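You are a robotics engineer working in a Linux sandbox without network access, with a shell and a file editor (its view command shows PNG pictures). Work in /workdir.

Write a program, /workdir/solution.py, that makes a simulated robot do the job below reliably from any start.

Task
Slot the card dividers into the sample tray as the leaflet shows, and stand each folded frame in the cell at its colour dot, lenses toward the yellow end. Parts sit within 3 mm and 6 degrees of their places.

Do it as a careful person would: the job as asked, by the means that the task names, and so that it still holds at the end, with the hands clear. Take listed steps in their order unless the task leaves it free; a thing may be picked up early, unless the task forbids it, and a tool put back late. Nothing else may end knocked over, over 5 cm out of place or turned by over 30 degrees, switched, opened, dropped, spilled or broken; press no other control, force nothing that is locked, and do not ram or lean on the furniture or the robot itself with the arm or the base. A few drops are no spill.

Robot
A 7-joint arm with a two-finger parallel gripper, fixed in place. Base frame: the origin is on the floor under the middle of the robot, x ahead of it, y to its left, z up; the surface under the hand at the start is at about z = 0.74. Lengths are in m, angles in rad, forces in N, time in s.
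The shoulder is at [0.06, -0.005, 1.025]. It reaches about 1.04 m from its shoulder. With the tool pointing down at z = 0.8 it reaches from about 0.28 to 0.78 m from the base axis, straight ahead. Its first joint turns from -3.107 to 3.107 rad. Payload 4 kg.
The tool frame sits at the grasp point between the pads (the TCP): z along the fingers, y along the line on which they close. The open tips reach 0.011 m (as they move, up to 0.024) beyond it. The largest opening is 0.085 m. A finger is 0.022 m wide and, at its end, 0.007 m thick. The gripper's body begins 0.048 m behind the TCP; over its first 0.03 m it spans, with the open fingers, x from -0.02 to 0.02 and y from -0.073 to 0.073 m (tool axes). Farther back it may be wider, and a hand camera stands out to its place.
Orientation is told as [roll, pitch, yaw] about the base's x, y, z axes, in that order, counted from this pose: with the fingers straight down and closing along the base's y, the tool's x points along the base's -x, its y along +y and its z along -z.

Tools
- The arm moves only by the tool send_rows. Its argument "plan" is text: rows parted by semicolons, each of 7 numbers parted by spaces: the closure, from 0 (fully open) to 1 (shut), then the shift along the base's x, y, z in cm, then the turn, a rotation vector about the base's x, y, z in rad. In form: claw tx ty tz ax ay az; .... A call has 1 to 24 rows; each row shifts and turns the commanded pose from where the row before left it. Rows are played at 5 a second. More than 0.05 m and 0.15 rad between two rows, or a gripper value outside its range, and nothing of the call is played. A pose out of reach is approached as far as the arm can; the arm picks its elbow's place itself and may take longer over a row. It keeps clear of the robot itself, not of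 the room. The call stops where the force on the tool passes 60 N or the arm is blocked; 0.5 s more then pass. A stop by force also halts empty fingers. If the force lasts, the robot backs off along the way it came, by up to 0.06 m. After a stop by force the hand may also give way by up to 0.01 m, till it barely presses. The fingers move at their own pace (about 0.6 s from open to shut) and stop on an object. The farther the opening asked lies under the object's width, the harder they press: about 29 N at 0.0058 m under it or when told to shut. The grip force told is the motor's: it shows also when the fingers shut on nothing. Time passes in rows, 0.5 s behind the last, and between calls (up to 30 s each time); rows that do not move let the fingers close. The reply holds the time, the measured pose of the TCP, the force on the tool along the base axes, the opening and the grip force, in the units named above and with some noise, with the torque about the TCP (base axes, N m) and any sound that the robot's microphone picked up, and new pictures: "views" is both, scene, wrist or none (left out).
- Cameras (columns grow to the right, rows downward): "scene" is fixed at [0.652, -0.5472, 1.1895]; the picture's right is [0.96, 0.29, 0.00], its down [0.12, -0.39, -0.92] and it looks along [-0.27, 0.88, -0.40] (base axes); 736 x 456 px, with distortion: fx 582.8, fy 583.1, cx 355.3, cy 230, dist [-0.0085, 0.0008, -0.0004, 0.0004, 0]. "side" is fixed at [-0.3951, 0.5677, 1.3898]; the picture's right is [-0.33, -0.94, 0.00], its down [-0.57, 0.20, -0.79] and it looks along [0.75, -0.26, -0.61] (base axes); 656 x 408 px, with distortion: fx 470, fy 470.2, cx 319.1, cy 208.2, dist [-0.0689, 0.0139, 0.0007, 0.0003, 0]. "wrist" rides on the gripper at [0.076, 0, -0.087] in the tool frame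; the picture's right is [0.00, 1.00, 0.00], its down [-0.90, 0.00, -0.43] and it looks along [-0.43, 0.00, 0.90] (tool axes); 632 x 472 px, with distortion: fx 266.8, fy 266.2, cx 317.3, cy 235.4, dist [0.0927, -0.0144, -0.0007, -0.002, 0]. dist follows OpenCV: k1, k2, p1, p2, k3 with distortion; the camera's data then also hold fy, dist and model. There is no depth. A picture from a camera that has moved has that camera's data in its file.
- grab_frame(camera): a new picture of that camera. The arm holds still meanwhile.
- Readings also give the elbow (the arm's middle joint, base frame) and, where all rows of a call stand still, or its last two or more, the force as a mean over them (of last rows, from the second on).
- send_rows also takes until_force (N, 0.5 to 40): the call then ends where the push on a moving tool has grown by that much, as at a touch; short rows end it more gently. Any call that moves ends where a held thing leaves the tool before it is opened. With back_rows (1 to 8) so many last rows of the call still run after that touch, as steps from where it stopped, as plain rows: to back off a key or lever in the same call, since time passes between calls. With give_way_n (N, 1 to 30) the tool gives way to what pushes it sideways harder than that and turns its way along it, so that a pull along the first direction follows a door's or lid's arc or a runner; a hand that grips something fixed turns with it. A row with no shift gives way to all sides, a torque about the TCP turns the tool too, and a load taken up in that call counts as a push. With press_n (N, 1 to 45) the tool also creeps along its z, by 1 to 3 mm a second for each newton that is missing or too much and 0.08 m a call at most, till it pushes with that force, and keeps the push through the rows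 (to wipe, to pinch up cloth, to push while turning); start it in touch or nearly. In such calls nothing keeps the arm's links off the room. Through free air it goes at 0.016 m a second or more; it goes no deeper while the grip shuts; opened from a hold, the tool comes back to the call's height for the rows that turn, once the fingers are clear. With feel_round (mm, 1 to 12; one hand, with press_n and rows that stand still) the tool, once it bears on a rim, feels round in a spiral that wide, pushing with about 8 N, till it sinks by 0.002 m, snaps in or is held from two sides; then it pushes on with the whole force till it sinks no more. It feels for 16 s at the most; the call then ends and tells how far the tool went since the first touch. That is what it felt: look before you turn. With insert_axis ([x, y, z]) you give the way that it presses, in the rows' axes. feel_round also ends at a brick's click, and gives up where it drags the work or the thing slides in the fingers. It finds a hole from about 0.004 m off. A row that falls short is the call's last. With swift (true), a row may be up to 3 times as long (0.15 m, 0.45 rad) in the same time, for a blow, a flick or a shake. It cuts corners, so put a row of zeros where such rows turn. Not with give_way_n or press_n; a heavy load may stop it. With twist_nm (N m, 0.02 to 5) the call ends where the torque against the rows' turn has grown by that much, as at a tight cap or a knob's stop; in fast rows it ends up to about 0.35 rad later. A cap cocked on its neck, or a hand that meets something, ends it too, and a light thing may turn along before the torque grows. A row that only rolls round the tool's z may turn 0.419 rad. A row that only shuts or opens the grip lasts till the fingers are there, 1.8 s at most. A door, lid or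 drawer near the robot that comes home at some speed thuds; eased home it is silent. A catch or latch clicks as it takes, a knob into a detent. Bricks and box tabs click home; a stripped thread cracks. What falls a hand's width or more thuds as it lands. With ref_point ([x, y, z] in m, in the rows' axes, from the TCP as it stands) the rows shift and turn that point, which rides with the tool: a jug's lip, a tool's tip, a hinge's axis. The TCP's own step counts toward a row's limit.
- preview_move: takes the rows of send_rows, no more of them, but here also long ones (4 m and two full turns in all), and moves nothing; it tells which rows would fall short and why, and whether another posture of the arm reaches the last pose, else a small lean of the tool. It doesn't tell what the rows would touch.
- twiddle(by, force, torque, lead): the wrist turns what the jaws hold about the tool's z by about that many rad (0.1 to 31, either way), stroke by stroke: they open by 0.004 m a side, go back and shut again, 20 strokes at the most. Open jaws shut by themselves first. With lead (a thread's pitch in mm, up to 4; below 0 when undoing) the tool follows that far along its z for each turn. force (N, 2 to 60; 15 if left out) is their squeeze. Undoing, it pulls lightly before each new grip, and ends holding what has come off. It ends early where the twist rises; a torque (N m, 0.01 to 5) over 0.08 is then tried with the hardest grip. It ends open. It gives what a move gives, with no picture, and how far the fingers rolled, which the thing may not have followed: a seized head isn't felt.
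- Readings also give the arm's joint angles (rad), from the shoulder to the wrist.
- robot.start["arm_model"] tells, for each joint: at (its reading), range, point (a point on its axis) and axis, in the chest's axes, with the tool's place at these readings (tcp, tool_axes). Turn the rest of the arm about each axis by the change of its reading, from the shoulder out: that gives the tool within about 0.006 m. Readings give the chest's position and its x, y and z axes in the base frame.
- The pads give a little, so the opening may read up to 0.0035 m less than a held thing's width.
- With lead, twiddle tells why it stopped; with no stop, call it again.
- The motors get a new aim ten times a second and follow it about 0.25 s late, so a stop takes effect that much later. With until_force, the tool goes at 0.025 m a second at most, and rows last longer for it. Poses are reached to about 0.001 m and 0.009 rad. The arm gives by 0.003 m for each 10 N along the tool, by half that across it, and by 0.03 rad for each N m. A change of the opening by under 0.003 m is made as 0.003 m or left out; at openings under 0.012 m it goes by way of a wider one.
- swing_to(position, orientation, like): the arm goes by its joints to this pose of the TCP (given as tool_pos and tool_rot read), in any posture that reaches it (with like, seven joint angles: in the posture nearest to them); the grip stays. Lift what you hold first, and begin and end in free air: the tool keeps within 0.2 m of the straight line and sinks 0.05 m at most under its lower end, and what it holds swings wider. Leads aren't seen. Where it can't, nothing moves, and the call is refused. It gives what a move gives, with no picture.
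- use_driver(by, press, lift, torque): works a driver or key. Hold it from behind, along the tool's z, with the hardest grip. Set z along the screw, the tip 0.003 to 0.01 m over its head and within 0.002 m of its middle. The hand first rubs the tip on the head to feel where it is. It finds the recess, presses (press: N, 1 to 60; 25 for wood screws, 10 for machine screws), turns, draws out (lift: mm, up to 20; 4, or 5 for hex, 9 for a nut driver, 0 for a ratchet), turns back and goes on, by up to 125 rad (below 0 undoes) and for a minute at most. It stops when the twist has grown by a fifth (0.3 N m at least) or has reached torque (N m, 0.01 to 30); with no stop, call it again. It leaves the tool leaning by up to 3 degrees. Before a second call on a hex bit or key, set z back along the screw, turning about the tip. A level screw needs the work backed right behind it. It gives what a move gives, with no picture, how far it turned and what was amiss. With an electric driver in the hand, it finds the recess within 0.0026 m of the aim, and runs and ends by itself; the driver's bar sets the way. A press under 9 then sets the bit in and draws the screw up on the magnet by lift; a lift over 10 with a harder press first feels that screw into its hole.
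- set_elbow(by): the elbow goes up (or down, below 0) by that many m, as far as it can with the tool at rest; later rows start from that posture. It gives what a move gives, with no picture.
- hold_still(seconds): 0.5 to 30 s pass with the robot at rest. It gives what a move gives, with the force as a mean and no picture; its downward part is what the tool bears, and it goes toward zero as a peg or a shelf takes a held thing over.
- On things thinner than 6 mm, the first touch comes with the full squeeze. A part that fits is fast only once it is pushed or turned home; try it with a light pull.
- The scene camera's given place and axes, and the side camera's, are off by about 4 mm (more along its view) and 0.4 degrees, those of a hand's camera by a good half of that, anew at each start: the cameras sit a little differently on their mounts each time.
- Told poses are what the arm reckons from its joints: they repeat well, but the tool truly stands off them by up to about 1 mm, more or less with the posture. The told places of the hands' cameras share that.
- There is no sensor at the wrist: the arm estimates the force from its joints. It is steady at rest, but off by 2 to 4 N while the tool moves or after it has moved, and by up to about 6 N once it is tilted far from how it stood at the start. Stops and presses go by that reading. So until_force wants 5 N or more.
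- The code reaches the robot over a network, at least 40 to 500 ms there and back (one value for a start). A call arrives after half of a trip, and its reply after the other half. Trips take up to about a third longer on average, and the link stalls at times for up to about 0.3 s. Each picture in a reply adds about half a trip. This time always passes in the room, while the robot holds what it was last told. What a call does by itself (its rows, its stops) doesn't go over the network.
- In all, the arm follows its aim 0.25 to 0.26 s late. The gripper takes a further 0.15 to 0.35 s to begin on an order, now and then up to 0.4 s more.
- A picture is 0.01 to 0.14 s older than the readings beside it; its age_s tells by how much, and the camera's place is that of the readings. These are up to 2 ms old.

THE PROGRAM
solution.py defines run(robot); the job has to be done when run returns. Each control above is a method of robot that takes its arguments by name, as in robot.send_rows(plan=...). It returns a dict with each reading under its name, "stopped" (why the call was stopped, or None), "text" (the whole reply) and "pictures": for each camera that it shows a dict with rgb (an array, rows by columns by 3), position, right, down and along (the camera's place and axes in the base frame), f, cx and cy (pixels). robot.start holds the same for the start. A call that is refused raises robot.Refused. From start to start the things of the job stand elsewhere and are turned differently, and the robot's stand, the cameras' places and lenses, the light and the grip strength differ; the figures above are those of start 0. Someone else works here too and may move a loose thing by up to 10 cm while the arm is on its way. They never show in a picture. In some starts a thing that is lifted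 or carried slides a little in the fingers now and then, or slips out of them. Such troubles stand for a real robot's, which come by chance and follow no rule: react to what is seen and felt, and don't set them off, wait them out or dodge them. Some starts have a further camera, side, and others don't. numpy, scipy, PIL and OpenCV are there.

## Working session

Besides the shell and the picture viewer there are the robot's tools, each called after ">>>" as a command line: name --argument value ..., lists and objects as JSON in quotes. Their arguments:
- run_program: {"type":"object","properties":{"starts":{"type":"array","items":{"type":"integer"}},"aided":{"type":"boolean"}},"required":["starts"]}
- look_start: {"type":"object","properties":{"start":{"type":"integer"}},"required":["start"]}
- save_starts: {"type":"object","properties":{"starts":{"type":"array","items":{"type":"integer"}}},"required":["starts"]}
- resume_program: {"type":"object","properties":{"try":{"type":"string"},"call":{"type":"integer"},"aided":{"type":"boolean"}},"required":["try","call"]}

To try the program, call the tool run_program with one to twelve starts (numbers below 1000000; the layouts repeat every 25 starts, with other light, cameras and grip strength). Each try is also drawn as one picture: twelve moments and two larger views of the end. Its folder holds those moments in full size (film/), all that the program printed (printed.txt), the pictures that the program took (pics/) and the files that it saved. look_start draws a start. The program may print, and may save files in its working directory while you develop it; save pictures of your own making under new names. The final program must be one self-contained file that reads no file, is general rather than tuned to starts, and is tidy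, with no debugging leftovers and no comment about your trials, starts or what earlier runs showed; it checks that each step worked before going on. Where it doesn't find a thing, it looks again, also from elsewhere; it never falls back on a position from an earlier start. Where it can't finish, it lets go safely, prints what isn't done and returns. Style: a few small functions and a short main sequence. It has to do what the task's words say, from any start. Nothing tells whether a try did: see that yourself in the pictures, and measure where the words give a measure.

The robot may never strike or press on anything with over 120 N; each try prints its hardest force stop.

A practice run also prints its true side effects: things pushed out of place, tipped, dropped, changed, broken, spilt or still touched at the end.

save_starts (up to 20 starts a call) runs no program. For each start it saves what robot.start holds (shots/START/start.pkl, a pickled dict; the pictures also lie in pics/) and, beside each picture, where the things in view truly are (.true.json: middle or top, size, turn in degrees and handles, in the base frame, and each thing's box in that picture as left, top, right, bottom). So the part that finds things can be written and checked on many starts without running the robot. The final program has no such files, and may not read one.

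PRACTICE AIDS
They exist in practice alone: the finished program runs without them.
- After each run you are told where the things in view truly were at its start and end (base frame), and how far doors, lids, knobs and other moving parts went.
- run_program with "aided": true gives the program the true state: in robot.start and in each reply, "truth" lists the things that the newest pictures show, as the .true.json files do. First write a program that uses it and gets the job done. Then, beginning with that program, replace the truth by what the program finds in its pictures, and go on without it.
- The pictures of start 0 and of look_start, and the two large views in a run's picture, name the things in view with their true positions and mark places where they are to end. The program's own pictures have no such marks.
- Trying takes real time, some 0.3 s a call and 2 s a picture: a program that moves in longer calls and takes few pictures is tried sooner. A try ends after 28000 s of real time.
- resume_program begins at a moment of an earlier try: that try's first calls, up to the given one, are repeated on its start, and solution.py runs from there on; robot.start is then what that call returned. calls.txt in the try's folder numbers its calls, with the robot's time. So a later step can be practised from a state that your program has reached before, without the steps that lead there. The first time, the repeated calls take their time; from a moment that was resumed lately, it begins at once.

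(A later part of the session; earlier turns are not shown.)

```bash
cd /workdir; cat src/a_geometry.py src/b_shapes.py src/c_fit.py
```

```text
"""Slots the card dividers into the sample tray and stands each frame in the cell at its dot.

Things are found by fitting shape models to the wrist camera's pictures. Poses are 4 x 4
matrices in the base frame. The "hand" frame is the tool frame with z up: the fingers close
along its y, and the camera sits on its -x side.
"""
from collections import namedtuple
from contextlib import suppress
from itertools import compress, product

import cv2
import numpy as np
from numpy.linalg import inv, norm
from scipy.optimize import linear_sum_assignment
from scipy.spatial import cKDTree
from scipy.spatial.transform import Rotation

MM = 0.001
TABLE = 0.74


class Trouble(Exception):
    """A step did not work."""


# ---------------------------------------------------------------- poses

def pose(x=0.0, y=0.0, z=0.0, yaw=0.0, pitch=0.0, roll=0.0):
    T = np.eye(4)
    T[:3, :3] = Rotation.from_euler("xyz", [roll, pitch, yaw]).as_matrix()
    T[:3, 3] = x, y, z
    return T


def step_pose(step):
    """The pose for a shift and a rotation vector."""
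    T = np.eye(4)
    T[:3, :3] = Rotation.from_rotvec(step[3:]).as_matrix()
    T[:3, 3] = step[:3]
    return T


def pose_step(T):
    return np.r_[T[:3, 3], Rotation.from_matrix(T[:3, :3]).as_rotvec()]


def apply(T, points):
    return points @ T[:3, :3].T + T[:3, 3]


def unit(v):
    return v / (norm(v, axis=-1, keepdims=True) + 1e-12)


def wrap(angle):
    return (angle + np.pi) % (2 * np.pi) - np.pi


def yaw_of(T):
    return np.arctan2(T[1, 0], T[0, 0])


def raised(T, by):
    return pose(z=by) @ T


def slid(T, to):
    """A pose shifted and turned over the bench to meet another; it keeps its height and its tilt."""
    return pose(*to[:2, 3], T[2, 3], yaw_of(to @ inv(T))) @ pose(*-T[:3, 3]) @ T


def upright(T):
    return T[2, 2] > 0.65


FLIPS = pose(), pose(yaw=np.pi)
MOUNT = pose(-0.0757, 0, 0.0864, pitch=-0.4454) @ pose(yaw=np.pi / 2, roll=np.pi)


# ---------------------------------------------------------------- shapes (sizes in mm)

BENCH = (70, 145, 105)
PAINT = {  # colour of the top and of the sides
    "wall": ((95, 90, 85), (35, 32, 30)), "yellow": ((250, 210, 85), (170, 120, 25)),
    "felt": ((215, 205, 190),) * 2, "label": ((245, 240, 230),) * 2,
    "card": ((215, 160, 85), (115, 75, 28)), "holder": ((140, 133, 130), (55, 60, 58)),
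    "tin": ((215, 115, 55), (150, 70, 25)), "lens": ((88, 92, 80),) * 2, "finger": ((35, 35, 33),) * 2}
FRAME_COLOURS = {"black": (35, 40, 38), "red": (150, 35, 30), "brown": (115, 65, 35),
                 "blue": (35, 55, 130), "pink": (215, 140, 150), "green": (35, 85, 50)}
DOT_COLOURS = {"black": (95, 90, 88), "red": (225, 95, 85), "brown": (155, 110, 85),
               "blue": (110, 135, 200), "pink": (245, 180, 195), "green": (115, 180, 115)}
PITCH = 49.7 * MM       # from cell to cell
RAIL = 75 * MM          # from the tray's middle to a long divider
FLOOR = 4 * MM          # of the tray, and of the holders' slots
CARD_HEIGHT, HOLDER_TOP = 28 * MM, 13 * MM
LONG_SLOTS, SHORT_SLOTS = np.array([19, -19]) * MM, np.array([72, 36, 0, -36, -72]) * MM    # in the holders
WALL = 16 * MM          # from the tray's floor to its rim
TIP = 24.2 * MM         # of nearly shut fingers, below the TCP


def contrast(colours, step, lightness):
    """How far colours go along a step in colour, with that much weight on lightness."""
    weight = step - (1 - lightness) * step.mean(-1, keepdims=True)
    return (colours * weight).sum(-1) / ((step * weight).sum(-1) + 1e-9)


def box(x0, x1, y0, y1, z0, z1, paint):
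    return np.array([x0, y0, z0]) * MM, np.array([x1, y1, z1]) * MM, paint


def box_edges(boxes, spacing):
    """Points along the edges of boxes, and the edges' directions."""
    points, directions = [], []
    for low, high, _ in boxes:
        for axis in np.flatnonzero(high - low > 1.5 * MM):
            n = int((high - low)[axis] / spacing) + 1
            for corner in ((0, 0), (0, 1), (1, 0), (1, 1)):
                share = np.insert(np.tile(np.array(corner, float), (n, 1)), axis, (np.arange(n) + 0.5) / n, 1)
                points.append(low + share * (high - low))
                directions.append(np.tile(np.eye(3)[axis], (n, 1)))
    return np.vstack(points), np.vstack(directions)


class Solid:
    """A thing made of painted boxes, with round dots on it."""
    lightness = 0.15    # counts little on its edges, as shadows lie beside them

    def __init__(self, boxes, dots=(), spacing=4 * MM):
        self.boxes, self.dots = boxes, np.reshape(dots, (-1, 3))
        self.points, self.directions = box_edges(boxes, spacing)

    def outline(self, view, T, scene):
        """Edge points in sight (own frame), the way across each (base frame) and the step in colour."""
        rays = apply(T, self.points) - view.eye
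        across = unit(np.cross(rays, self.directions @ T[:3, :3].T))
        probes = [cast(view, unit(rays) + across * px / view.focal, [(self, T), *scene])
                  for px in (-2, -0.3, 0.3, 2)]
        (_, far_a), (depth_a, a), (depth_b, b), (_, far_b) = probes
        keep = (abs(np.minimum(depth_a, depth_b) - norm(rays, axis=1)) < 2 * MM) & (norm(b - a, axis=1) > 70)
        keep &= (abs(contrast(np.array([far_a - a, far_b - b]), b - a, self.lightness)) < 0.4).all(0)
        ring = np.array([[np.cos(t), np.sin(t), 0] for t in np.arange(12) * np.pi / 6])
        rims = (self.dots[:, None] + 6 * MM * ring).reshape(-1, 3)
        outward = np.tile(ring, (len(self.dots), 1)) @ T[:3, :3].T
        sight = apply(T, rims) - view.eye
        clear = cast(view, unit(sight), scene)[0] > norm(sight, axis=1)
        tangent = np.cross(T[:3, 2], outward)
        return (np.vstack([self.points[keep], rims[clear]]),
                np.vstack([across[keep], unit(np.cross(tangent, -sight))[clear]]),
                np.vstack([(b - a)[keep], np.full((clear.sum(), 3), 90.0)]))


class Card(Solid):
    """A divider: its x runs along it, and its z from its foot to its top edge."""

    def __init__(self, half, notches):
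        super().__init__([box(-half, half, -1, 1, 0, 28, "card")], spacing=2 * MM)
        self.half, self.notches = half * MM, np.array(notches)


class Wire:
    """A spectacle frame, made of tubes. Its x runs along it, and its lenses face -y."""
    boxes = ()

    def __init__(self, colour, lightness, lines):
        self.colour, self.lightness = np.array(colour, float), lightness
        self.points = np.vstack([(p[1:] + p[:-1]) / 2 for p, _ in lines])
        self.directions = np.vstack([unit(p[1:] - p[:-1]) for p, _ in lines])
        self.radii = np.vstack([np.tile(r, (len(p) - 1, 1)) for p, r in lines])

    def outline(self, view, T, scene):
        sight = apply(inv(T), view.eye) - self.points
        across = np.cross(sight, self.directions)
        slanted = np.tile(norm(across, axis=1) > 0.2 * norm(sight, axis=1), 2)
        across = unit(across)
        half = norm(across * self.radii, axis=1, keepdims=True)
        points = np.vstack([self.points + half * across, self.points - half * across])
        outward = np.vstack([across, -across]) @ T[:3, :3].T
        rays = apply(T, points) - view.eye
        beside = unit(rays) + outward * 2 / view.focal
        depth, behind = cast(view, beside, [(LENSES, T), *scene])
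        keep = slanted & (depth > norm(rays, axis=1) - 4 * MM) & ~self.covers(view, T, beside)
        step = behind - self.colour
        step -= step.mean(1, keepdims=True) * (behind == PAINT["lens"][0]).all(1, keepdims=True)    # by hue alone
        keep &= norm(step, axis=1) > 30
        return points[keep], outward[keep], step[keep]

    def covers(self, view, T, rays):
        """Which of the rays from the camera meet a tube."""
        rays, centres = unit(rays @ T[:3, :3]), self.points - apply(inv(T), view.eye)
        miss = centres[None] - (rays @ centres.T)[..., None] * rays[:, None]
        return (norm(miss / self.radii, axis=2) < 1).any(1)


def tube(corners, radii):
    """A line of even short steps through the corners, with the tube's radii along x, y and z."""
    corners = np.array(corners, float)
    along = np.r_[0, np.cumsum(norm(np.diff(corners, axis=0), axis=1))]
    at = np.linspace(0, along[-1], int(along[-1] / 2) + 2)
    return np.stack([np.interp(at, along, c) for c in corners.T], 1) * MM, np.array(radii) * MM


def frame_lines():
    lines = [tube([(-8, -4.5, 30.4), (0, -5.5, 30.4), (8, -4.5, 30.4)], (1.7, 2.4, 1.7))]
    rim = [(34.6 + sx * (14.3 + 0.9 * sz) + 11.6 * np.cos(t), 21.3 + sz * 7.5 + 11.6 * np.sin(t))
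           for k, (sx, sz) in enumerate(((1, 1), (-1, 1), (-1, -1), (1, -1)))
           for t in (k + np.linspace(0, 1, 5)) * np.pi / 2]
    for side, fold in ((1, np.radians(8)), (-1, 0)):
        temple = [(side * (67.5 - s * np.cos(fold)), 5.5 + s * np.sin(fold), z)
                  for s, z in ((0, 32.1), (84, 32), (100, 24.8), (122, 3.7))]
        lines += [tube([(side * x, -3.9 - x / 36 + x * x / 670, z) for x, z in rim + rim[:1]], (2.1, 2.4, 2.1)),
                  tube(temple, (2.3, 1.45, 2.3)),
                  tube([(side * 60, -0.1, 32), (side * 66.4, 0.9, 32)], (2, 2.2, 2.5)),
                  tube([(side * 66.4, 0, 32), (side * 66.4, 6, 32)], (2, 2, 2.5))]
    return lines


def tip_depth(opening):
    """How far the fingertips lie below the TCP."""
    return np.sqrt((57.5 * MM) ** 2 - (opening / 2 - 5.5 * MM) ** 2) - 33 * MM


def pads(opening):
    """The two finger pads in the hand frame."""
    half, tip = opening / MM / 2, tip_depth(opening) / MM
    return Solid([box(-11, 11, y, y + 7, -tip, 37 - tip, "finger") for y in (half, -half - 7)], spacing=1.5 * MM)


TRAY = Solid([box(-148, 148, -85, 85, 0, 4, "felt"), box(-159.6, -147.7, -102.8, 89.2, 0, 20, "yellow"),
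              box(148, 152, -103, 89, 0, 20, "wall"), box(-148, 148, 85, 89, 0, 20, "wall"),
              box(-148, 148, -103, -85, 0, 20, "wall"), box(-143.8, 143.8, -101.6, -86.2, 20, 20.1, "label")],
             [((i - 2.5) * PITCH, -93.9 * MM, 20.1 * MM) for i in range(6)])
GUIDES = Solid([box(x, x + 8, y - 5, y + 5, 4, 20, "wall") for x in (-148, 140) for y in (-75, 75)])    # in the tray
LENSES = Solid([box(x - 24, x + 24, -2.6, -2.4, 4.3, 38.3, "lens") for x in (-34.6, 34.6)])
FOOTPRINT = Solid([box(-65, 65, -25, 25, 0, 5, "lens")])     # of a fallen frame
BULK = Solid([box(-68, 68, -8, 20, 0, 43, "lens")])          # of a frame
LONG_CARD = Card(147, [(n * PITCH, 0, 21 * MM) for n in range(-2, 3)])
SHORT_CARD = Card(84, [(x, 0, 7 * MM) for x in (-RAIL, RAIL)])
LONG_HOLDER = Solid([box(-158, 158, -30, 30, 0, 13, "holder")])
SHORT_HOLDER = Solid([box(-95, 95, -85, 85, 0, 13, "holder")])
TIN = Solid([box(-26, 26, -26, 26, 0, 18, "tin")])
FRAMES = {name: Wire(colour, {"green": 1.0, "pink": 0.0}.get(name, 0.15), frame_lines())
          for name, colour in FRAME_COLOURS.items()}
SHAPES = {"tray": TRAY, "long holder": LONG_HOLDER, "short holder": SHORT_HOLDER, "tin": TIN, **FRAMES}

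CENTRE = pose(z=CARD_HEIGHT / 2)        # of a card
MIDDLE = pose(0, 5 * MM, 32 * MM)       # between a frame's bridge and its outer temple
STANDING = pose()
FACE_DOWN = pose(0, 21.3 * MM, 6.6 * MM, roll=np.pi / 2)
TOPPLED = pose(0, -27 * MM) @ FACE_DOWN     # from where it stood


def on_holder(T, holder):
    return (abs(inv(holder) @ T)[:2, 3] < SHORT_HOLDER.boxes[0][1][:2]).all()

# ---------------------------------------------------------------- pictures and model fitting

class View:
    """A picture with its camera; for the wrist camera also the hand's pose and opening."""

    def __init__(self, picture, mount=None, opening=None):
        self.lens = {k: picture[k] for k in ("f", "cx", "cy")}
        self.lens.update(fy=picture.get("fy", picture["f"]), dist=picture.get("dist", np.zeros(5)))
        self.focal, self.opening = picture["f"], opening
        self.rgb = cv2.GaussianBlur(picture["rgb"].astype(np.float32), (0, 0), 0.7)
        self.camera = np.eye(4)
        axes = np.array([picture["right"], picture["down"], picture["along"]]).T
        self.camera[:3, :3], self.camera[:3, 3] = Rotation.from_matrix(axes).as_matrix(), picture["position"]
        if mount is not None:
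            self.hand = self.camera @ inv(MOUNT)
            self.camera = self.hand @ mount

    @property
    def eye(self):
        return self.camera[:3, 3]

    def pixels(self, points):
        """Where points, given in the camera's frame, show in the picture."""
        depth = np.maximum(points[..., 2], MM)
        x, y = points[..., 0] / depth, points[..., 1] / depth
        k1, k2, p1, p2, k3 = self.lens["dist"]
        r = x * x + y * y
        gain = 1 + r * (k1 + r * (k2 + r * k3))
        u = self.focal * (x * gain + 2 * p1 * x * y + p2 * (r + 2 * x * x)) + self.lens["cx"]
        v = self.lens["fy"] * (y * gain + p1 * (r + 2 * y * y) + 2 * p2 * x * y) + self.lens["cy"]
        return np.where((r < 2.6)[..., None], np.stack([u, v], -1), -1000.0)

    def project(self, points):
        return self.pixels(apply(inv(self.camera), points))

    def shows(self, uv, margin=3):
        """Which pixels lie inside the picture and clear of the gripper."""
        height, width = self.rgb.shape[:2]
        inside = ((uv > margin) & (uv < np.array([width, height]) - 1 - margin)).all(-1)
        if self.opening is None:
            return inside
        low, high, _ = pads(self.opening).boxes[0]
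        corners = np.array([[low[0], 0, low[2]], [low[0], high[1], low[2]], [high[0], low[1], low[2]]])
        (middle, top), (outer, _), (inner, _) = self.project(apply(self.hand, corners))
        aside, down = abs(uv[..., 0] - middle), uv[..., 1] - top + margin
        between = (aside < inner - middle - margin + 0.15 * np.maximum(down - 45, 0)) & (down < 158)
        return inside & (between | (down < 0.42 * np.maximum(0, aside - (outer - middle) - 10)))


def sample(image, uv):
    uv = uv.astype(np.float32)
    return cv2.remap(image, uv[..., 0], uv[..., 1], cv2.INTER_LINEAR, borderMode=cv2.BORDER_REPLICATE)


def cast(view, rays, scene):
    """How far each ray from the camera goes in a scene of (shape, pose), and the colour it meets."""
    depth, colour = np.full(len(rays), np.inf), np.tile(np.array(BENCH, float), (len(rays), 1))
    for shape, T in scene:
        origin, slope = apply(inv(T), view.eye), 1 / (rays @ T[:3, :3] + 1e-12)
        for low, high, paint in shape.boxes:
            a, b = (low - origin) * slope, (high - origin) * slope
            near = np.minimum(a, b)
            entry = near.max(1)
            hit = (entry < np.maximum(a, b).min(1)) & (entry > 0) & (entry < depth)
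            depth[hit] = entry[hit]
            colour[hit] = np.array(PAINT[paint])[(abs(T[2, near[hit].argmax(1)]) < 0.7).astype(int)]
    return depth, colour


Edges = namedtuple("Edges", "points pixels normals found crosswise")


def find_edges(view, shape, T, scene, reach):
    """Looks for each of the shape's edge points within reach pixels, straight across its edge."""
    points, across, step = shape.outline(view, T, scene)
    world = apply(T, points)
    uv = view.project(world)
    keep = view.shows(uv, 5)
    points, across, step, world, uv = points[keep], across[keep], step[keep], world[keep], uv[keep]
    crosswise = abs(across @ T[:3, 0]) > abs(across @ T[:3, 1])
    if not keep.any():
        return Edges(points, uv, uv, crosswise, crosswise)
    tangent = unit(view.project(world + 1e-4 * unit(np.cross(across, world - view.eye))) - uv)
    normal = tangent[:, ::-1] * [1, -1]
    normal *= np.sign(((view.project(world + 1e-4 * across) - uv) * normal).sum(1, keepdims=True))
    offsets = np.arange(-reach - 1.25, reach + 1.3, 0.25)
    line = uv[:, None] + offsets[:, None] * normal[:, None]
    profile = sum(sample(view.rgb, line + k * tangent[:, None]) for k in (-1, 0, 1)) / 3
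    profile = contrast(profile, step[:, None], shape.lightness)
    slope, offsets = profile[:, 6:] - profile[:, :-6], offsets[3:-3]
    peaks = (slope[:, 2:-2] >= slope[:, 1:-3]) & (slope[:, 2:-2] > slope[:, 3:-1]) & (slope[:, 2:-2] > 0.06)
    merit = peaks * np.minimum(slope[:, 2:-2], 0.4) / (1 + (offsets[2:-2] / reach) ** 2)
    rows, top = np.arange(len(uv)), merit.argmax(1) + 2
    before, at, after = (slope[rows, top + k] for k in (-2, 0, 2))
    offset = offsets[top] + np.clip(0.25 * (before - after) / np.minimum(before - 2 * at + after, -1e-6), -0.5, 0.5)
    return Edges(points, uv + offset[:, None] * normal, normal, peaks.any(1), crosswise)


def misfit(view, in_camera, edges):
    return ((view.pixels(apply(in_camera, edges.points)) - edges.pixels) * edges.normals).sum(1) * edges.found


def settle(residuals, x, spread, scale):
    """Robust least squares on the residuals (px), with x held near zero within its spread."""
    for _ in range(3):
        r = residuals(x)
        J = np.stack([(residuals(x + 1e-6 * e) - r) / 1e-6 for e in np.eye(len(x))], 1)
        weighted = J.T / (1 + (r / scale) ** 2)
        x = x - np.linalg.solve(weighted @ J + np.diag(spread ** -2.0), weighted @ r + x / spread ** 2)
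    return x


Fit = namedtuple("Fit", "pose share ends count")
ON_BENCH = np.array([20, 20, 0.5, 2, 2, 200]) * MM     # how far a guess may be off, in its own axes
LYING = np.array([20, 1, 20, 10, 200, 10]) * MM
DROPPED = np.array([40, 40, 10, 1200, 80, 300]) * MM
FAR_FLUNG = np.array([110, 110, 10, 1200, 80, 900]) * MM
TUMBLED = np.array([5, 5, 5, 200, 50, 50]) * MM
LYING_ANYWHERE = np.array([55, 1, 55, 10, 2000, 10]) * MM


def leeway(T):
    return ON_BENCH if upright(T) else LYING


def fit(views, shape, T, scene=(), spread=ON_BENCH, reaches=(12, 8, 5, 3, 2)):
    """Refines a pose; tells the share of expected edge points that are there, also of those across its x."""
    def residuals(d):
        return np.concatenate([misfit(view, inv(view.camera) @ T @ step_pose(d), edges) for view, edges in seen])

    x = np.zeros(6)
    for reach in reaches:
        seen = [(view, find_edges(view, shape, T @ step_pose(x), scene, reach)) for view in views]
        x = settle(residuals, x, spread, reach / 4)
    there = np.concatenate([edges.found for _, edges in seen]) & (abs(residuals(x)) < 1)
    ends = there[np.concatenate([edges.crosswise for _, edges in seen])]
    return Fit(T @ step_pose(x), there.sum() / max(len(there), 1), (ends.sum() + 1) / (len(ends) + 1), there.sum())


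def best(fits):
    return max(fits, key=lambda found: found.share)


def calibrate(views, tray):
    """The camera's true mount and the tray's pose, from pictures of the tray taken with the hand turned."""
    x, spread = np.zeros(12), np.array([3, 3, 3, 5, 5, 5, 10, 10, 1, 3, 3, 100]) * MM
    for reach in (10, 6, 4, 2, 2):
        for view in views:
            view.camera = view.hand @ MOUNT @ step_pose(x[:6])
        seen = [(view, find_edges(view, TRAY, tray @ step_pose(x[6:]), (), reach)) for view in views]
        x = settle(lambda d: np.concatenate(
            [misfit(view, inv(view.hand @ MOUNT @ step_pose(d[:6])) @ tray @ step_pose(d[6:]), edges)
             for view, edges in seen]), x, spread, reach / 4)
    return MOUNT @ step_pose(x[:6]), tray @ step_pose(x[6:])


def hue_space(rgb):
    """Lightness and two colour ratios, in which the paints lie about evenly apart."""
    r, g, b = np.moveaxis(np.log(np.asarray(rgb, np.float32) + 12), -1, 0)
    return np.stack([0.2 * (r + g + b), r - g, 0.8 * (b - g)], -1)


def ridges(view, colour, scale):
    """Where thin lines of a colour show, from blurred to sharp; scale is in pixels to the metre."""
    around = cv2.medianBlur(np.uint8(view.rgb), 2 * int(20 * MM * scale) + 1)
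    seen, step = (hue_space(rgb) - hue_space(around) for rgb in (view.rgb, colour))
    along = (seen * step).sum(2) / ((step * step).sum(2) + 0.05)
    like = np.float32(np.clip(2 * along, 0, 1) * np.exp(-5 * norm(seen - along[..., None] * step, axis=2) ** 2))
    return [cv2.GaussianBlur(like, (0, 0), blur) - cv2.GaussianBlur(like, (0, 0), 3 * blur)
            for blur in np.array([2, 1.3, 0.8]) * MM * scale]


def likely_poses(maps, points, weights, T, spread, count):
    """Poses round T at which weighted points meet high values in the views' maps, each the best of many lots."""
    lots = np.random.default_rng(0)
    for _ in range(8):
        steps = np.zeros((1, 6))
        for stage, size in enumerate((1, 0.3, 0.12)):
            steps, score = lots.choice(steps, count) + size * spread * lots.normal(size=(count, 6)), 0
            moved = apply(T, points @ Rotation.from_euler("xyz", steps[:, 3:]).inv().as_matrix() + steps[:, None, :3])
            for view, blurred in maps.items():
                uv = view.project(moved)
                shown = view.shows(uv)
                score += (sample(blurred[stage], uv) * shown * weights).sum(1) / (shown.sum(1) + 15)
            steps = steps[np.argsort(-score)[:15]]
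        yield T @ pose(*steps[0, :3], *steps[0, :2:-1])


def fit_frame(view, frame, T, scene, spread, count=1000):
    """Fits a frame; as its tubes look much alike, it is sought all round a pose unless it fits well there."""
    near = fit([view], frame, T, scene, spread)
    if near.share > 0.8:
        return near
    maps = {view: ridges(view, frame.colour, view.focal / norm(T[:3, 3] - view.eye))}
    guesses = likely_poses(maps, apply(inv(MIDDLE), frame.points[::3]), 1, T @ MIDDLE, spread, count)
    far = best(fit([view], frame, guess @ inv(MIDDLE), scene, spread, (8, 5, 3, 2)) for guess in guesses)
    return far if far.share > near.share + 0.03 else near


def card_map(view, scene):
    """1 where a pixel has a card's colour, else -1, and 0 on the scene's things of about that colour."""
    _, red, blue = hue_space(view.rgb).transpose(2, 0, 1)
    tan = np.where((red > 0.12) & (red < 0.55) & (blue < -0.22) & (blue < -0.8 * red), 1, -1).astype(np.float32)
    for shape, T in scene:
        for part in (part for part in shape.boxes if part[2] in ("card", "yellow")):
            uv = view.project(apply(T, box_edges([part], 8 * MM)[0]))
            if (uv > -1000).any():
                cv2.fillConvexPoly(tan, cv2.convexHull(np.int32(uv[uv[:, 0] > -1000])), 0)
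    return [cv2.GaussianBlur(tan, (0, 0), blur) for blur in (8, 4, 1.5)]


def fit_loose_card(views, card, T, scene, spread):
    """Fits a card that lies anyhow near a pose on the bench; its notches tell its top edge from its foot."""
    def notched(T):
        spots = apply(T, card.notches + np.array([[[x, 0, 0]] for x in (-5, 0, 5)]) * MM)
        seen = [(sample(view.rgb, uv), view.shows(uv).all(0)) for view in views for uv in [view.project(spots)]]
        return sum((np.minimum(norm(a - b, axis=1), norm(c - b, axis=1)) * shown).sum() for (a, b, c), shown in seen)

    along = np.linspace(-1, 1, 15)
    face = [(x * (card.half - 4 * MM), 0, z * MM) for x in along for z in (-10, 0, 10)]
    round_it = [(x * card.half, 0, z * MM) for x in along for z in (-19, 19)]
    round_it += [(x * (card.half + out * MM), 0, z * MM) for x in (-1, 1) for out in (5, 15) for z in (-8, 8)]
    guesses = likely_poses({view: card_map(view, scene) for view in views}, np.array(face + round_it),
                           np.repeat([1, -1], [len(face), len(round_it)]), T, spread, 3000)
    found = max((fit(views, card, guess @ inv(CENTRE), scene, TUMBLED) for guess in guesses),
                key=lambda found: found.share * min(found.count, 300))
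    return found._replace(pose=max(found.pose, found.pose @ CENTRE @ pose(roll=np.pi) @ inv(CENTRE), key=notched))
```

```bash
cd /workdir; cat src/d_spot.py src/e_arm.py src/f_bench.py
```

```text
# ---------------------------------------------------------------- spotting things from afar

CELL = 2.5 * MM
STENCIL = CELL * np.stack(np.meshgrid(*[np.arange(-80, 81)] * 2), -1)   # the grid round a thing


def cues(view):
    """For each kind of surface, how much each pixel looks like it."""
    def disc(radius):
        return cv2.getStructuringElement(cv2.MORPH_ELLIPSE, (2 * int(radius * scale) + 3,) * 2)

    scale = view.focal / (view.eye[2] - TABLE)
    around = cv2.medianBlur(np.uint8(view.rgb), len(disc(25 * MM)))
    _, red, blue = hue_space(view.rgb).transpose(2, 0, 1)
    other = np.uint8(red > -0.16)
    bulky = cv2.dilate(cv2.morphologyEx(other, cv2.MORPH_OPEN, disc(16 * MM)), disc(5 * MM))
    stark = np.clip(norm(view.rgb - around, axis=2) / norm(around + 1.0, axis=2) * 4.5 - 0.2, 0, 1)
    return {"green": 1 - other, "other": other, "yellow": other * np.clip(-5 * blue - 0.3, 0, 1),
            "grey": other * (red < 0.2) * (blue > -0.3), "thin": stark * (1 - bulky)}


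class Plan:
    """The bench from above, put together from pictures."""

    def __init__(self, views):
        self.views, self.cues = views, [cues(view) for view in views]
        eyes = np.array([view.eye for view in views])
        margin = 0.85 * (eyes[:, 2].max() - TABLE)
        low, high = eyes.min(0) - margin, eyes.max(0) + margin
        self.xy = np.stack(np.meshgrid(np.arange(low[0], high[0], CELL), np.arange(low[1], high[1], CELL)), -1)
        self.in_reach = abs(norm(self.xy - SHOULDER[:2], axis=2) - 0.58) < 0.32
        self.free = np.ones_like(self.in_reach)

    def layer(self, cue, z):
        """A cue as it lies at a height over the bench; pictures from straight above count most."""
        total, weights = 0, 0.003
        points = np.insert(self.xy, 2, TABLE + z, -1)
        for view, maps in zip(self.views, self.cues):
            uv = view.project(points)
            weight = view.shows(uv) * ((view.eye[2] - TABLE - z) / norm(points - view.eye, axis=2)) ** 6
            total, weights = total + weight * sample(np.float32(maps[cue]), uv), weights + weight
        return np.float32(self.free * total / weights)

    def beside(self, shape, T):
        """The places that lie clear of a thing."""
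        own, points = apply(inv(T), np.insert(self.xy, 2, TABLE, -1))[..., :2], shape.points[:, :2]
        return ((own < points.min(0) - 5 * MM) | (own > points.max(0) + 5 * MM)).any(2)

    def matches(self, pattern, shape, count, least):
        """The poses at which a pattern of (cue, height, stencil) answers best, and with that score at least."""
        stencils = np.float32(np.dstack([stencil for _, _, stencil in pattern]))
        half = int(norm(STENCIL[stencils.any(2)], axis=1).max() / CELL) + 1
        layers = np.pad(np.dstack([self.layer(cue, z) for cue, z, _ in pattern]), ((half,) * 2, (half,) * 2, (0, 0)))
        top, yaw = np.zeros(self.free.shape, np.float32), np.zeros(self.free.shape)
        for turn in range(0, 360, 4):
            matrix = cv2.getRotationMatrix2D((80, 80), -turn, 1) + [[0, 0, half - 80]] * 2
            score = cv2.matchTemplate(layers, cv2.warpAffine(stencils, matrix, (2 * half + 1,) * 2), cv2.TM_CCORR)
            yaw[score > top] = np.radians(turn)
            top = np.maximum(top, score * self.free * self.in_reach)
        for _ in range(count):
            at = np.unravel_index(top.argmax(), top.shape)
            if top[at] > least:
                T = pose(*self.xy[at], TABLE, yaw[at])
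                yield T
                top *= self.beside(shape, T)

    def nearest(self, T):
        """The three pictures that show a place from nearest by."""
        return sorted(self.views, key=lambda v: norm(v.eye - T[:3, 3]) - v.shows(v.project(T[:3, 3])))[:3]


def patch(x0, x1, y0, y1):
    return ((STENCIL >= np.array([x0, y0]) * MM) & (STENCIL <= np.array([x1, y1]) * MM)).all(-1)


def evenly(region):
    return region / region.sum()


def slab_pattern(x0, x1, y0, y1, z, cue="other"):
    """A rectangle that is not green, with green all round it."""
    ring = patch(x0 - 16, x1 + 16, y0 - 16, y1 + 16) & ~patch(x0 - 2, x1 + 2, y0 - 2, y1 + 2)
    rim = patch(x0, x1, y0, y1) & ~patch(x0 + 16, x1 - 16, y0 + 16, y1 - 16)
    return [(cue, z * MM, (evenly(patch(x0, x1, y0, y1)) + evenly(rim)) / 4), ("green", z * MM, evenly(ring) / 2)]


def wire_pattern(points):
    """Thin lines at the heights of a frame's tubes, with bare bench beside them."""
    pattern = []
    for z in np.percentile(points[:, 2], (8, 35, 65, 92)):
        gap = cKDTree(points[abs(points[:, 2] - z) < 3 * MM, :2]).query(STENCIL)[0]
        on, off = (np.exp(-(gap / width) ** 2) * (gap < 0.02) for width in (2.2 * MM, 10 * MM))
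        pattern.append(("thin", z, (evenly(on) - 0.8 * evenly(off)) / 2))
    return pattern


def lens_pattern():
    """Two grey lenses that lie flat, with bare bench between them and round them."""
    lenses = patch(-55, -14, -13, 13) | patch(14, 55, -13, 13)
    ring = patch(-85, 85, -38, 38) & ~patch(-70, 70, -26, 26)
    return [("grey", 5 * MM, evenly(lenses) - 0.5 * evenly(ring) - 0.5 * evenly(patch(-3, 3, -15, 15)))]


PATTERNS = {"tray": slab_pattern(-160, 152, -103, 89, 16) + [
                ("yellow", 20 * MM, 0.1 * (evenly(patch(-160, -148, -100, 86)) - evenly(patch(140, 152, -100, 86))))],
            "long holder": slab_pattern(-158, 158, -30, 30, 12), "short holder": slab_pattern(-95, 95, -85, 85, 12),
            "tin": slab_pattern(-26, 26, -26, 26, 12, "yellow")}


def colour_misfit(views, T):
    """How unlike each frame's colour the thing at a frame's pose is."""
    points = np.vstack([FRAMES["black"].points + [0, aside, 0] for aside in np.linspace(-3, 3, 5) * MM])
    pixels = [(view, view.project(apply(T, points))) for view in views]
    seen = np.vstack([hue_space(sample(view.rgb, uv[None])[0])[view.shows(uv)] for view, uv in pixels])
    plain = hue_space(BENCH) + [0.15, 0.2, 0.1]
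    stark = norm(seen - plain, axis=1)
    colour = np.median(seen[stark >= np.percentile(stark, 72)], axis=0)
    return norm(colour - 0.75 * hue_space(list(FRAME_COLOURS.values())) - 0.25 * plain, axis=1)


def spot_frames(plan, scene):
    """The pose that fits best for each colour of frame that stands or lies on the bench."""
    poses, shares = {}, dict.fromkeys(FRAMES, 0.33)
    guesses = list(plan.matches(wire_pattern(FRAMES["black"].points), FRAMES["black"], 10, 0.25))
    guesses += [T @ flip @ FACE_DOWN for T in plan.matches(lens_pattern(), FOOTPRINT, 8, 0.3) for flip in FLIPS]
    for T in guesses:
        views = plan.nearest(T)
        colour = list(FRAMES)[colour_misfit(views, T).argmin()]
        found = fit(views, FRAMES[colour], T, scene, leeway(T), (4, 3, 2))
        if found.share > shares[colour]:
            poses[colour], shares[colour] = slid(T, found.pose), found.share
    return poses


def spot(views):
    """The poses of the tray, the holders and the frames in pictures of the bench."""
    plan, poses = Plan(views), {}
    for name, pattern in PATTERNS.items():
        for T in plan.matches(pattern, SHAPES[name], 1, 0.78):
            poses[name] = slid(T, fit(plan.nearest(T), SHAPES[name], T, reaches=(5, 3, 2)).pose)
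            plan.free &= plan.beside(SHAPES[name], T)
    return poses | spot_frames(plan, [(SHAPES[name], T) for name, T in poses.items()])


def read_dots(view, tray):
    """The colours of the tray's dots, from its yellow end on."""
    def colours(points):
        blot = np.array([[x, y, 0] for x in (-2, 0, 2) for y in (-2, 0, 2)]) * MM
        return np.median(sample(view.rgb, view.project(apply(tray, points[:, None] + blot))), axis=1)

    if not view.shows(view.project(apply(tray, TRAY.dots)), 8).all():
        raise Trouble("the tray's dots did not all show")
    seen = colours(TRAY.dots) / colours(TRAY.dots - np.sign(TRAY.dots) * [15 * MM, 0, 0]) * PAINT["label"][0]
    unlike = norm(hue_space(seen)[:, None] - hue_space(list(DOT_COLOURS.values())), axis=2)
    return [list(DOT_COLOURS)[k] for k in linear_sum_assignment(unlike ** 2)[1]]


# ---------------------------------------------------------------- the arm

SHOULDER = np.array([0.06, 0.0, 1.025])
WRIST = np.array([0, 0, 0.3095])    # the wrist's centre in the hand frame
REACH = 0.72                        # from the shoulder to the wrist
STROKE = 85.1 * MM
CRUISE = TABLE + 0.12
ROUGH = np.array([1.2, 1.2, 1.2, 12, 12, 12]) * MM
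FINE = np.array([0.7, 0.7, 1.2, 12, 12, 12]) * MM


def polar(T):
    """A hand pose as azimuth, radius, height, the wrist's turn from its middle, pitch and roll."""
    x, y, z = T[:3, 3] - [*SHOULDER[:2], 0]
    roll, pitch, yaw = Rotation.from_matrix(T[:3, :3]).as_euler("xyz")
    wrist = apply(T, WRIST) - SHOULDER
    azimuth = np.arctan2(y, x)
    aside = wrap(np.arctan2(wrist[1], wrist[0]) - azimuth)
    return np.array([azimuth, np.hypot(x, y), z, wrap(yaw - azimuth - aside + np.pi) + aside, pitch, roll])


def from_polar(azimuth, radius, z, turn, pitch=0.0, roll=0.0):
    x, y = SHOULDER[:2] + radius * np.array([np.cos(azimuth), np.sin(azimuth)])
    return pose(x, y, z, azimuth + turn - np.pi, pitch, roll)


def stretch(T):
    return norm(apply(T, WRIST) - SHOULDER)


def effort(T):
    """How awkward a hand pose is: out of reach, or near the end of the wrist's turn."""
    return 100 * max(0, stretch(T) - REACH) + (polar(T)[3] / np.pi) ** 6


def leaned(T, depth=0.0):
    """The hand pose, leaned outward about a point that deep under the TCP just far enough to be in reach."""
    pivot = apply(T, np.array([0, 0, -depth]))
    axis = unit(np.cross(pivot - SHOULDER, [0, 0, 1]))
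    for angle in np.radians(range(45)):
        lean = pose(*pivot) @ step_pose(np.r_[0, 0, 0, axis * angle]) @ pose(*-pivot) @ T
        if stretch(lean) <= REACH:
            break
    return lean


class Arm:
    """Moves the hand; keeps the commanded pose, the newest readings, and where it took and last held a thing."""

    def __init__(self, robot):
        self.robot, self.readings = robot, robot.start
        self.aim, self.claw, self.mount = self.hand, 0.0, MOUNT
        self.taken_at = self.held_at = None

    @property
    def hand(self):
        roll, pitch, yaw = self.readings["tool_rot"]
        return pose(*self.readings["tool_pos"], yaw, pitch, roll)

    @property
    def width(self):
        return self.readings["grip_width"]

    def play(self, poses, **options):
        """Plays one row for each pose; tells whether the last one was reached."""
        for first in range(0, len(poses), 24):
            rows = []
            for T in poses[first:first + 24]:
                turn = Rotation.from_matrix(T[:3, :3] @ self.aim[:3, :3].T).as_rotvec()
                rows.append(" ".join(f"{v:.5f}" for v in (self.claw, *100 * (T - self.aim)[:3, 3], *turn)))
                self.aim = T
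            self.readings = self.robot.send_rows(plan="; ".join(rows), **options)
            short = self.readings["stopped"] or (abs(pose_step(inv(self.aim) @ self.hand)) > 8 * ROUGH).any()
            if short:
                self.aim = self.hand
            if self.taken_at is not None:
                self.held_at = self.hand
                if self.width < 1 * MM or "left the tool" in str(short):
                    self.taken_at = None
                    raise Trouble("it slipped out of the fingers")
            if short:
                return False
        return True

    def line(self, *stops, step=0.03, **options):
        """Moves straight from pose to pose."""
        poses = [self.aim]
        for T in stops:
            start, whole = poses[-1], pose_step(inv(poses[-1]) @ T)
            count = int(max(norm(whole[:3]) / step, norm(whole[3:]) / 0.12)) + 1
            poses += [start @ step_pose(whole * (k + 1) / count) for k in range(count)]
        return self.play(poses[1:], **options)

    def feel(self, *stops):
        """Moves gently from pose to pose, and stops at a touch."""
        return self.line(*stops, step=4 * MM, until_force=7)

    def touch(self, T):
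        """Moves gently to a pose where the fingers, or what they hold, may just bear on something."""
        if not self.feel(pose(*4 * MM * unit((self.aim - T)[:3, 3])) @ T):
            raise Trouble("something was in the way")
        self.line(T)

    def lift(self, by):
        self.line(leaned(raised(self.aim, by)))

    def arc(self, *stops):
        """Moves round the shoulder through the poses, turning the wrist the way that its joint allows."""
        poses, start = [], polar(self.aim)
        for end in map(polar, stops):
            change = abs(end - start)
            length = norm([change[0] * max(start[1], end[1]), change[1], change[2]])
            count = int(max(length / 0.04, (change[0] + change[3:].sum()) / 0.14)) + 1
            poses += [from_polar(*p) for p in np.linspace(start, end, count + 1)[1:]]
            start = end
        if not self.play(poses):
            raise Trouble("the arm did not get there")

    def travel(self, T):
        """Goes to a pose over the things on the bench, and on the near side of the leaflet."""
        start, end = polar(self.aim), polar(T)
        z, radius, way = max(start[2], end[2]), min(start[1], end[1], 0.62), []
        if norm((T - self.aim)[:3, 3]) > 0.13 or norm((end - start)[3:]) > 0.6:
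            way = [from_polar(azimuth, radius, max(z, CRUISE), turn) for azimuth, _, _, turn, _, _ in (start, end)]
            z = CRUISE
        up, down = (leaned(raised(P, max(0, z - P[2, 3]))) for P in (self.aim, T))
        self.arc(up, *way, down, leaned(T))

    def trim(self, T, tolerance=ROUGH):
        """Moves to a pose in free air, and takes out what the arm is off by."""
        self.line(T)
        for _ in range(6):
            off = pose_step(inv(T) @ self.hand)
            if (abs(off) > 8 * ROUGH).any():
                raise Trouble("the arm did not get there")
            if (abs(off) < tolerance).all():
                return
            self.line(self.aim @ step_pose(-0.7 * off))

    def swing(self, T):
        """Goes to a pose by the joints, into the posture with the elbow up."""
        azimuth, _, _, turn, _, _ = polar(T)
        self.readings = self.robot.swing_to(
            position=T[:3, 3].tolist(), orientation=Rotation.from_matrix(T[:3, :3]).as_euler("xyz").tolist(),
            like=[azimuth, 0.5, 0, 1.3, 0, 1.3, turn])
        self.aim = self.hand

    def open_to(self, width):
        self.claw, self.taken_at = 1 - width / STROKE, None
        self.play([self.aim])

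    def grip(self, thinnest, thickest):
        """Shuts the fingers, and checks that what they hold is as thick as it should be."""
        before = self.width
        self.open_to(0)
        if not thinnest < self.width < thickest:
            self.open_to(before)
            raise Trouble("the fingers missed it")
        self.taken_at = self.held_at = self.aim

    def release(self):
        """Opens the fingers a little, and draws them out."""
        self.open_to(self.width + 5 * MM)
        self.line(leaned(self.aim @ pose(z=0.045)))

    def back_off(self):
        """Puts a held thing back where it came from, and takes the hand up."""
        with suppress(Trouble):
            if self.taken_at is not None:
                self.travel(raised(self.taken_at, 0.05))
                self.feel(self.taken_at)
                self.release()
        self.lift(max(0.02, CRUISE - self.aim[2, 3]))

    def look(self):
        return View(self.robot.grab_frame(camera="wrist")["pictures"]["wrist"], self.mount, self.width)


# ---------------------------------------------------------------- where things are

SURVEY_HEIGHT = 1.08


class Bench:
    """Keeps the things' poses and the cards in them, and looks for a thing that is not where it was."""

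    def __init__(self, arm):
        self.arm, self.poses, self.views, self.dots = arm, {}, [], []
        self.searches = dict.fromkeys(SHAPES, 0)
        self.cards = {"tray": [], "long holder": [(LONG_CARD, pose(0, y, FLOOR)) for y in LONG_SLOTS],
                      "short holder": [(SHORT_CARD, pose(0, y, FLOOR)) for y in SHORT_SLOTS]}

    def scene(self, name):
        """A tray or holder with its cards."""
        T = self.locate(name)
        return [(SHAPES[name], T)] + [(card, T @ place) for card, place in self.cards[name]]

    def obstacles(self):
        """All that is known to stand on the bench."""
        return [(GUIDES, self.locate("tray"))] + [part for name in self.cards for part in self.scene(name)] + [
            (BULK if name in FRAMES else SHAPES[name], T) for name, T in self.poses.items() if name not in self.cards]

    def survey(self, attempt):
        """Pictures of the whole bench from above the leaflet, from another side at each attempt."""
        arm, self.views = self.arm, []
        radius, turn = ((0.55, np.pi / 2), (0.6, -np.pi / 2), (0.55, 2.3))[attempt % 3]
        if "tray" in self.poses:
            azimuths = polar(self.poses["tray"])[0] + np.radians(range(-72, 55, 18))
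        else:
            azimuths = np.radians(range(-40 - 36 * attempt, 105 + 18 * attempt, 18))
        arm.travel(from_polar(polar(arm.aim)[0], radius, SURVEY_HEIGHT, turn))
        for azimuth in azimuths:
            arm.arc(from_polar(azimuth, radius, SURVEY_HEIGHT, turn))
            self.views.append(arm.look())

    def locate(self, name):
        """A thing's pose; where it is not known, the whole bench is searched."""
        for attempt in range(3):
            if name not in self.poses and self.searches[name] < 6:
                self.searches[name] += 1
                self.survey(attempt)
                self.poses = spot(self.views) | self.poses
                if name in FRAMES and name not in self.poses:
                    self.seek_on_top(name)
        if name not in self.poses:
            raise Trouble(f"the {name}{' frame' * (name in FRAMES)} was not found")
        return self.poses[name]

    def seek_on_top(self, colour):
        """Searches the newest survey for a frame that has fallen on the short holder or on the dividers."""
        for name, top in (("short holder", HOLDER_TOP), ("tray", FLOOR + CARD_HEIGHT)):
            if name in self.poses:
                T = raised(self.poses[name], top) @ FACE_DOWN
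                view = min(self.views, key=lambda view: norm(view.eye - T[:3, 3]))
                found = fit_frame(view, FRAMES[colour], T, self.scene(name), LYING_ANYWHERE, 4000)
                if found.share > 0.5:
                    self.poses[colour] = slid(T, found.pose)

    def measure(self, name, view, others=()):
        """Fits a thing near its last pose; tells whether it is there, and else forgets that pose."""
        T = self.poses[name]
        if name in FRAMES:
            scene = [part for other in self.cards if other in self.poses for part in self.scene(other)]
            found = fit_frame(view, FRAMES[name], T, scene, leeway(T))
            if found.share < 0.42 and upright(T):
                T = T @ TOPPLED
                found = fit_frame(view, FRAMES[name], T, scene, LYING)
        else:
            scene = [*self.scene(name)[1:], *others]
            found = best([fit([view], SHAPES[name], T, scene), fit([view], SHAPES[name], T, scene, reaches=(3, 2, 2))])
        there = found.share > 0.42 and found.count > 30 and (name in FRAMES or found.ends > 0.3)
        if there:
            self.poses[name] = slid(T, found.pose)
        else:
            del self.poses[name]
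        return there

    def visit(self, name, stance, held=None):
        """Takes the hand to a pose given in the tray's or a holder's frame, and measures that from there."""
        for _ in range(3):
            self.arm.travel(self.locate(name) @ stance)
            view = self.arm.look()
            if self.measure(name, view, [(held[0], view.hand @ held[1])] if held else []):
                return view
        raise Trouble(f"the {name} did not show where it was")

    def easiest(self, name, stances):
        return min(stances, key=lambda stance: effort(self.locate(name) @ stance))

    def get_ready(self):
        """Finds the tray, the camera's true mount and the colours of the dots."""
        arm, views = self.arm, []
        arm.lift(SURVEY_HEIGHT - arm.aim[2, 3])
        arm.swing(from_polar(polar(arm.hand)[0], 0.5, SURVEY_HEIGHT, np.pi / 2))
        self.poses.clear()
        azimuth, radius = polar(self.locate("tray"))[:2]
        for turn in (1.7, 0, -1.7):
            arm.travel(from_polar(azimuth, min(radius, 0.62), TABLE + 0.2, turn))
            views.append(arm.look())
        mount, tray = calibrate(views, self.poses["tray"])
        if min(fit([view], TRAY, tray, reaches=(2,)).share for view in views) < 0.6:
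            raise Trouble("the pictures of the tray do not agree")
        for view in self.views:
            view.camera = view.hand @ mount
        arm.mount, self.poses = mount, spot(self.views) | {"tray": slid(self.poses["tray"], tray)}
        stances = [pose(*TRAY.dots.mean(0), yaw) @ pose(0.05, 0, 0.11) for yaw in (np.pi / 2, -np.pi / 2)]
        self.dots = read_dots(self.visit("tray", self.easiest("tray", stances)), self.poses["tray"])
```

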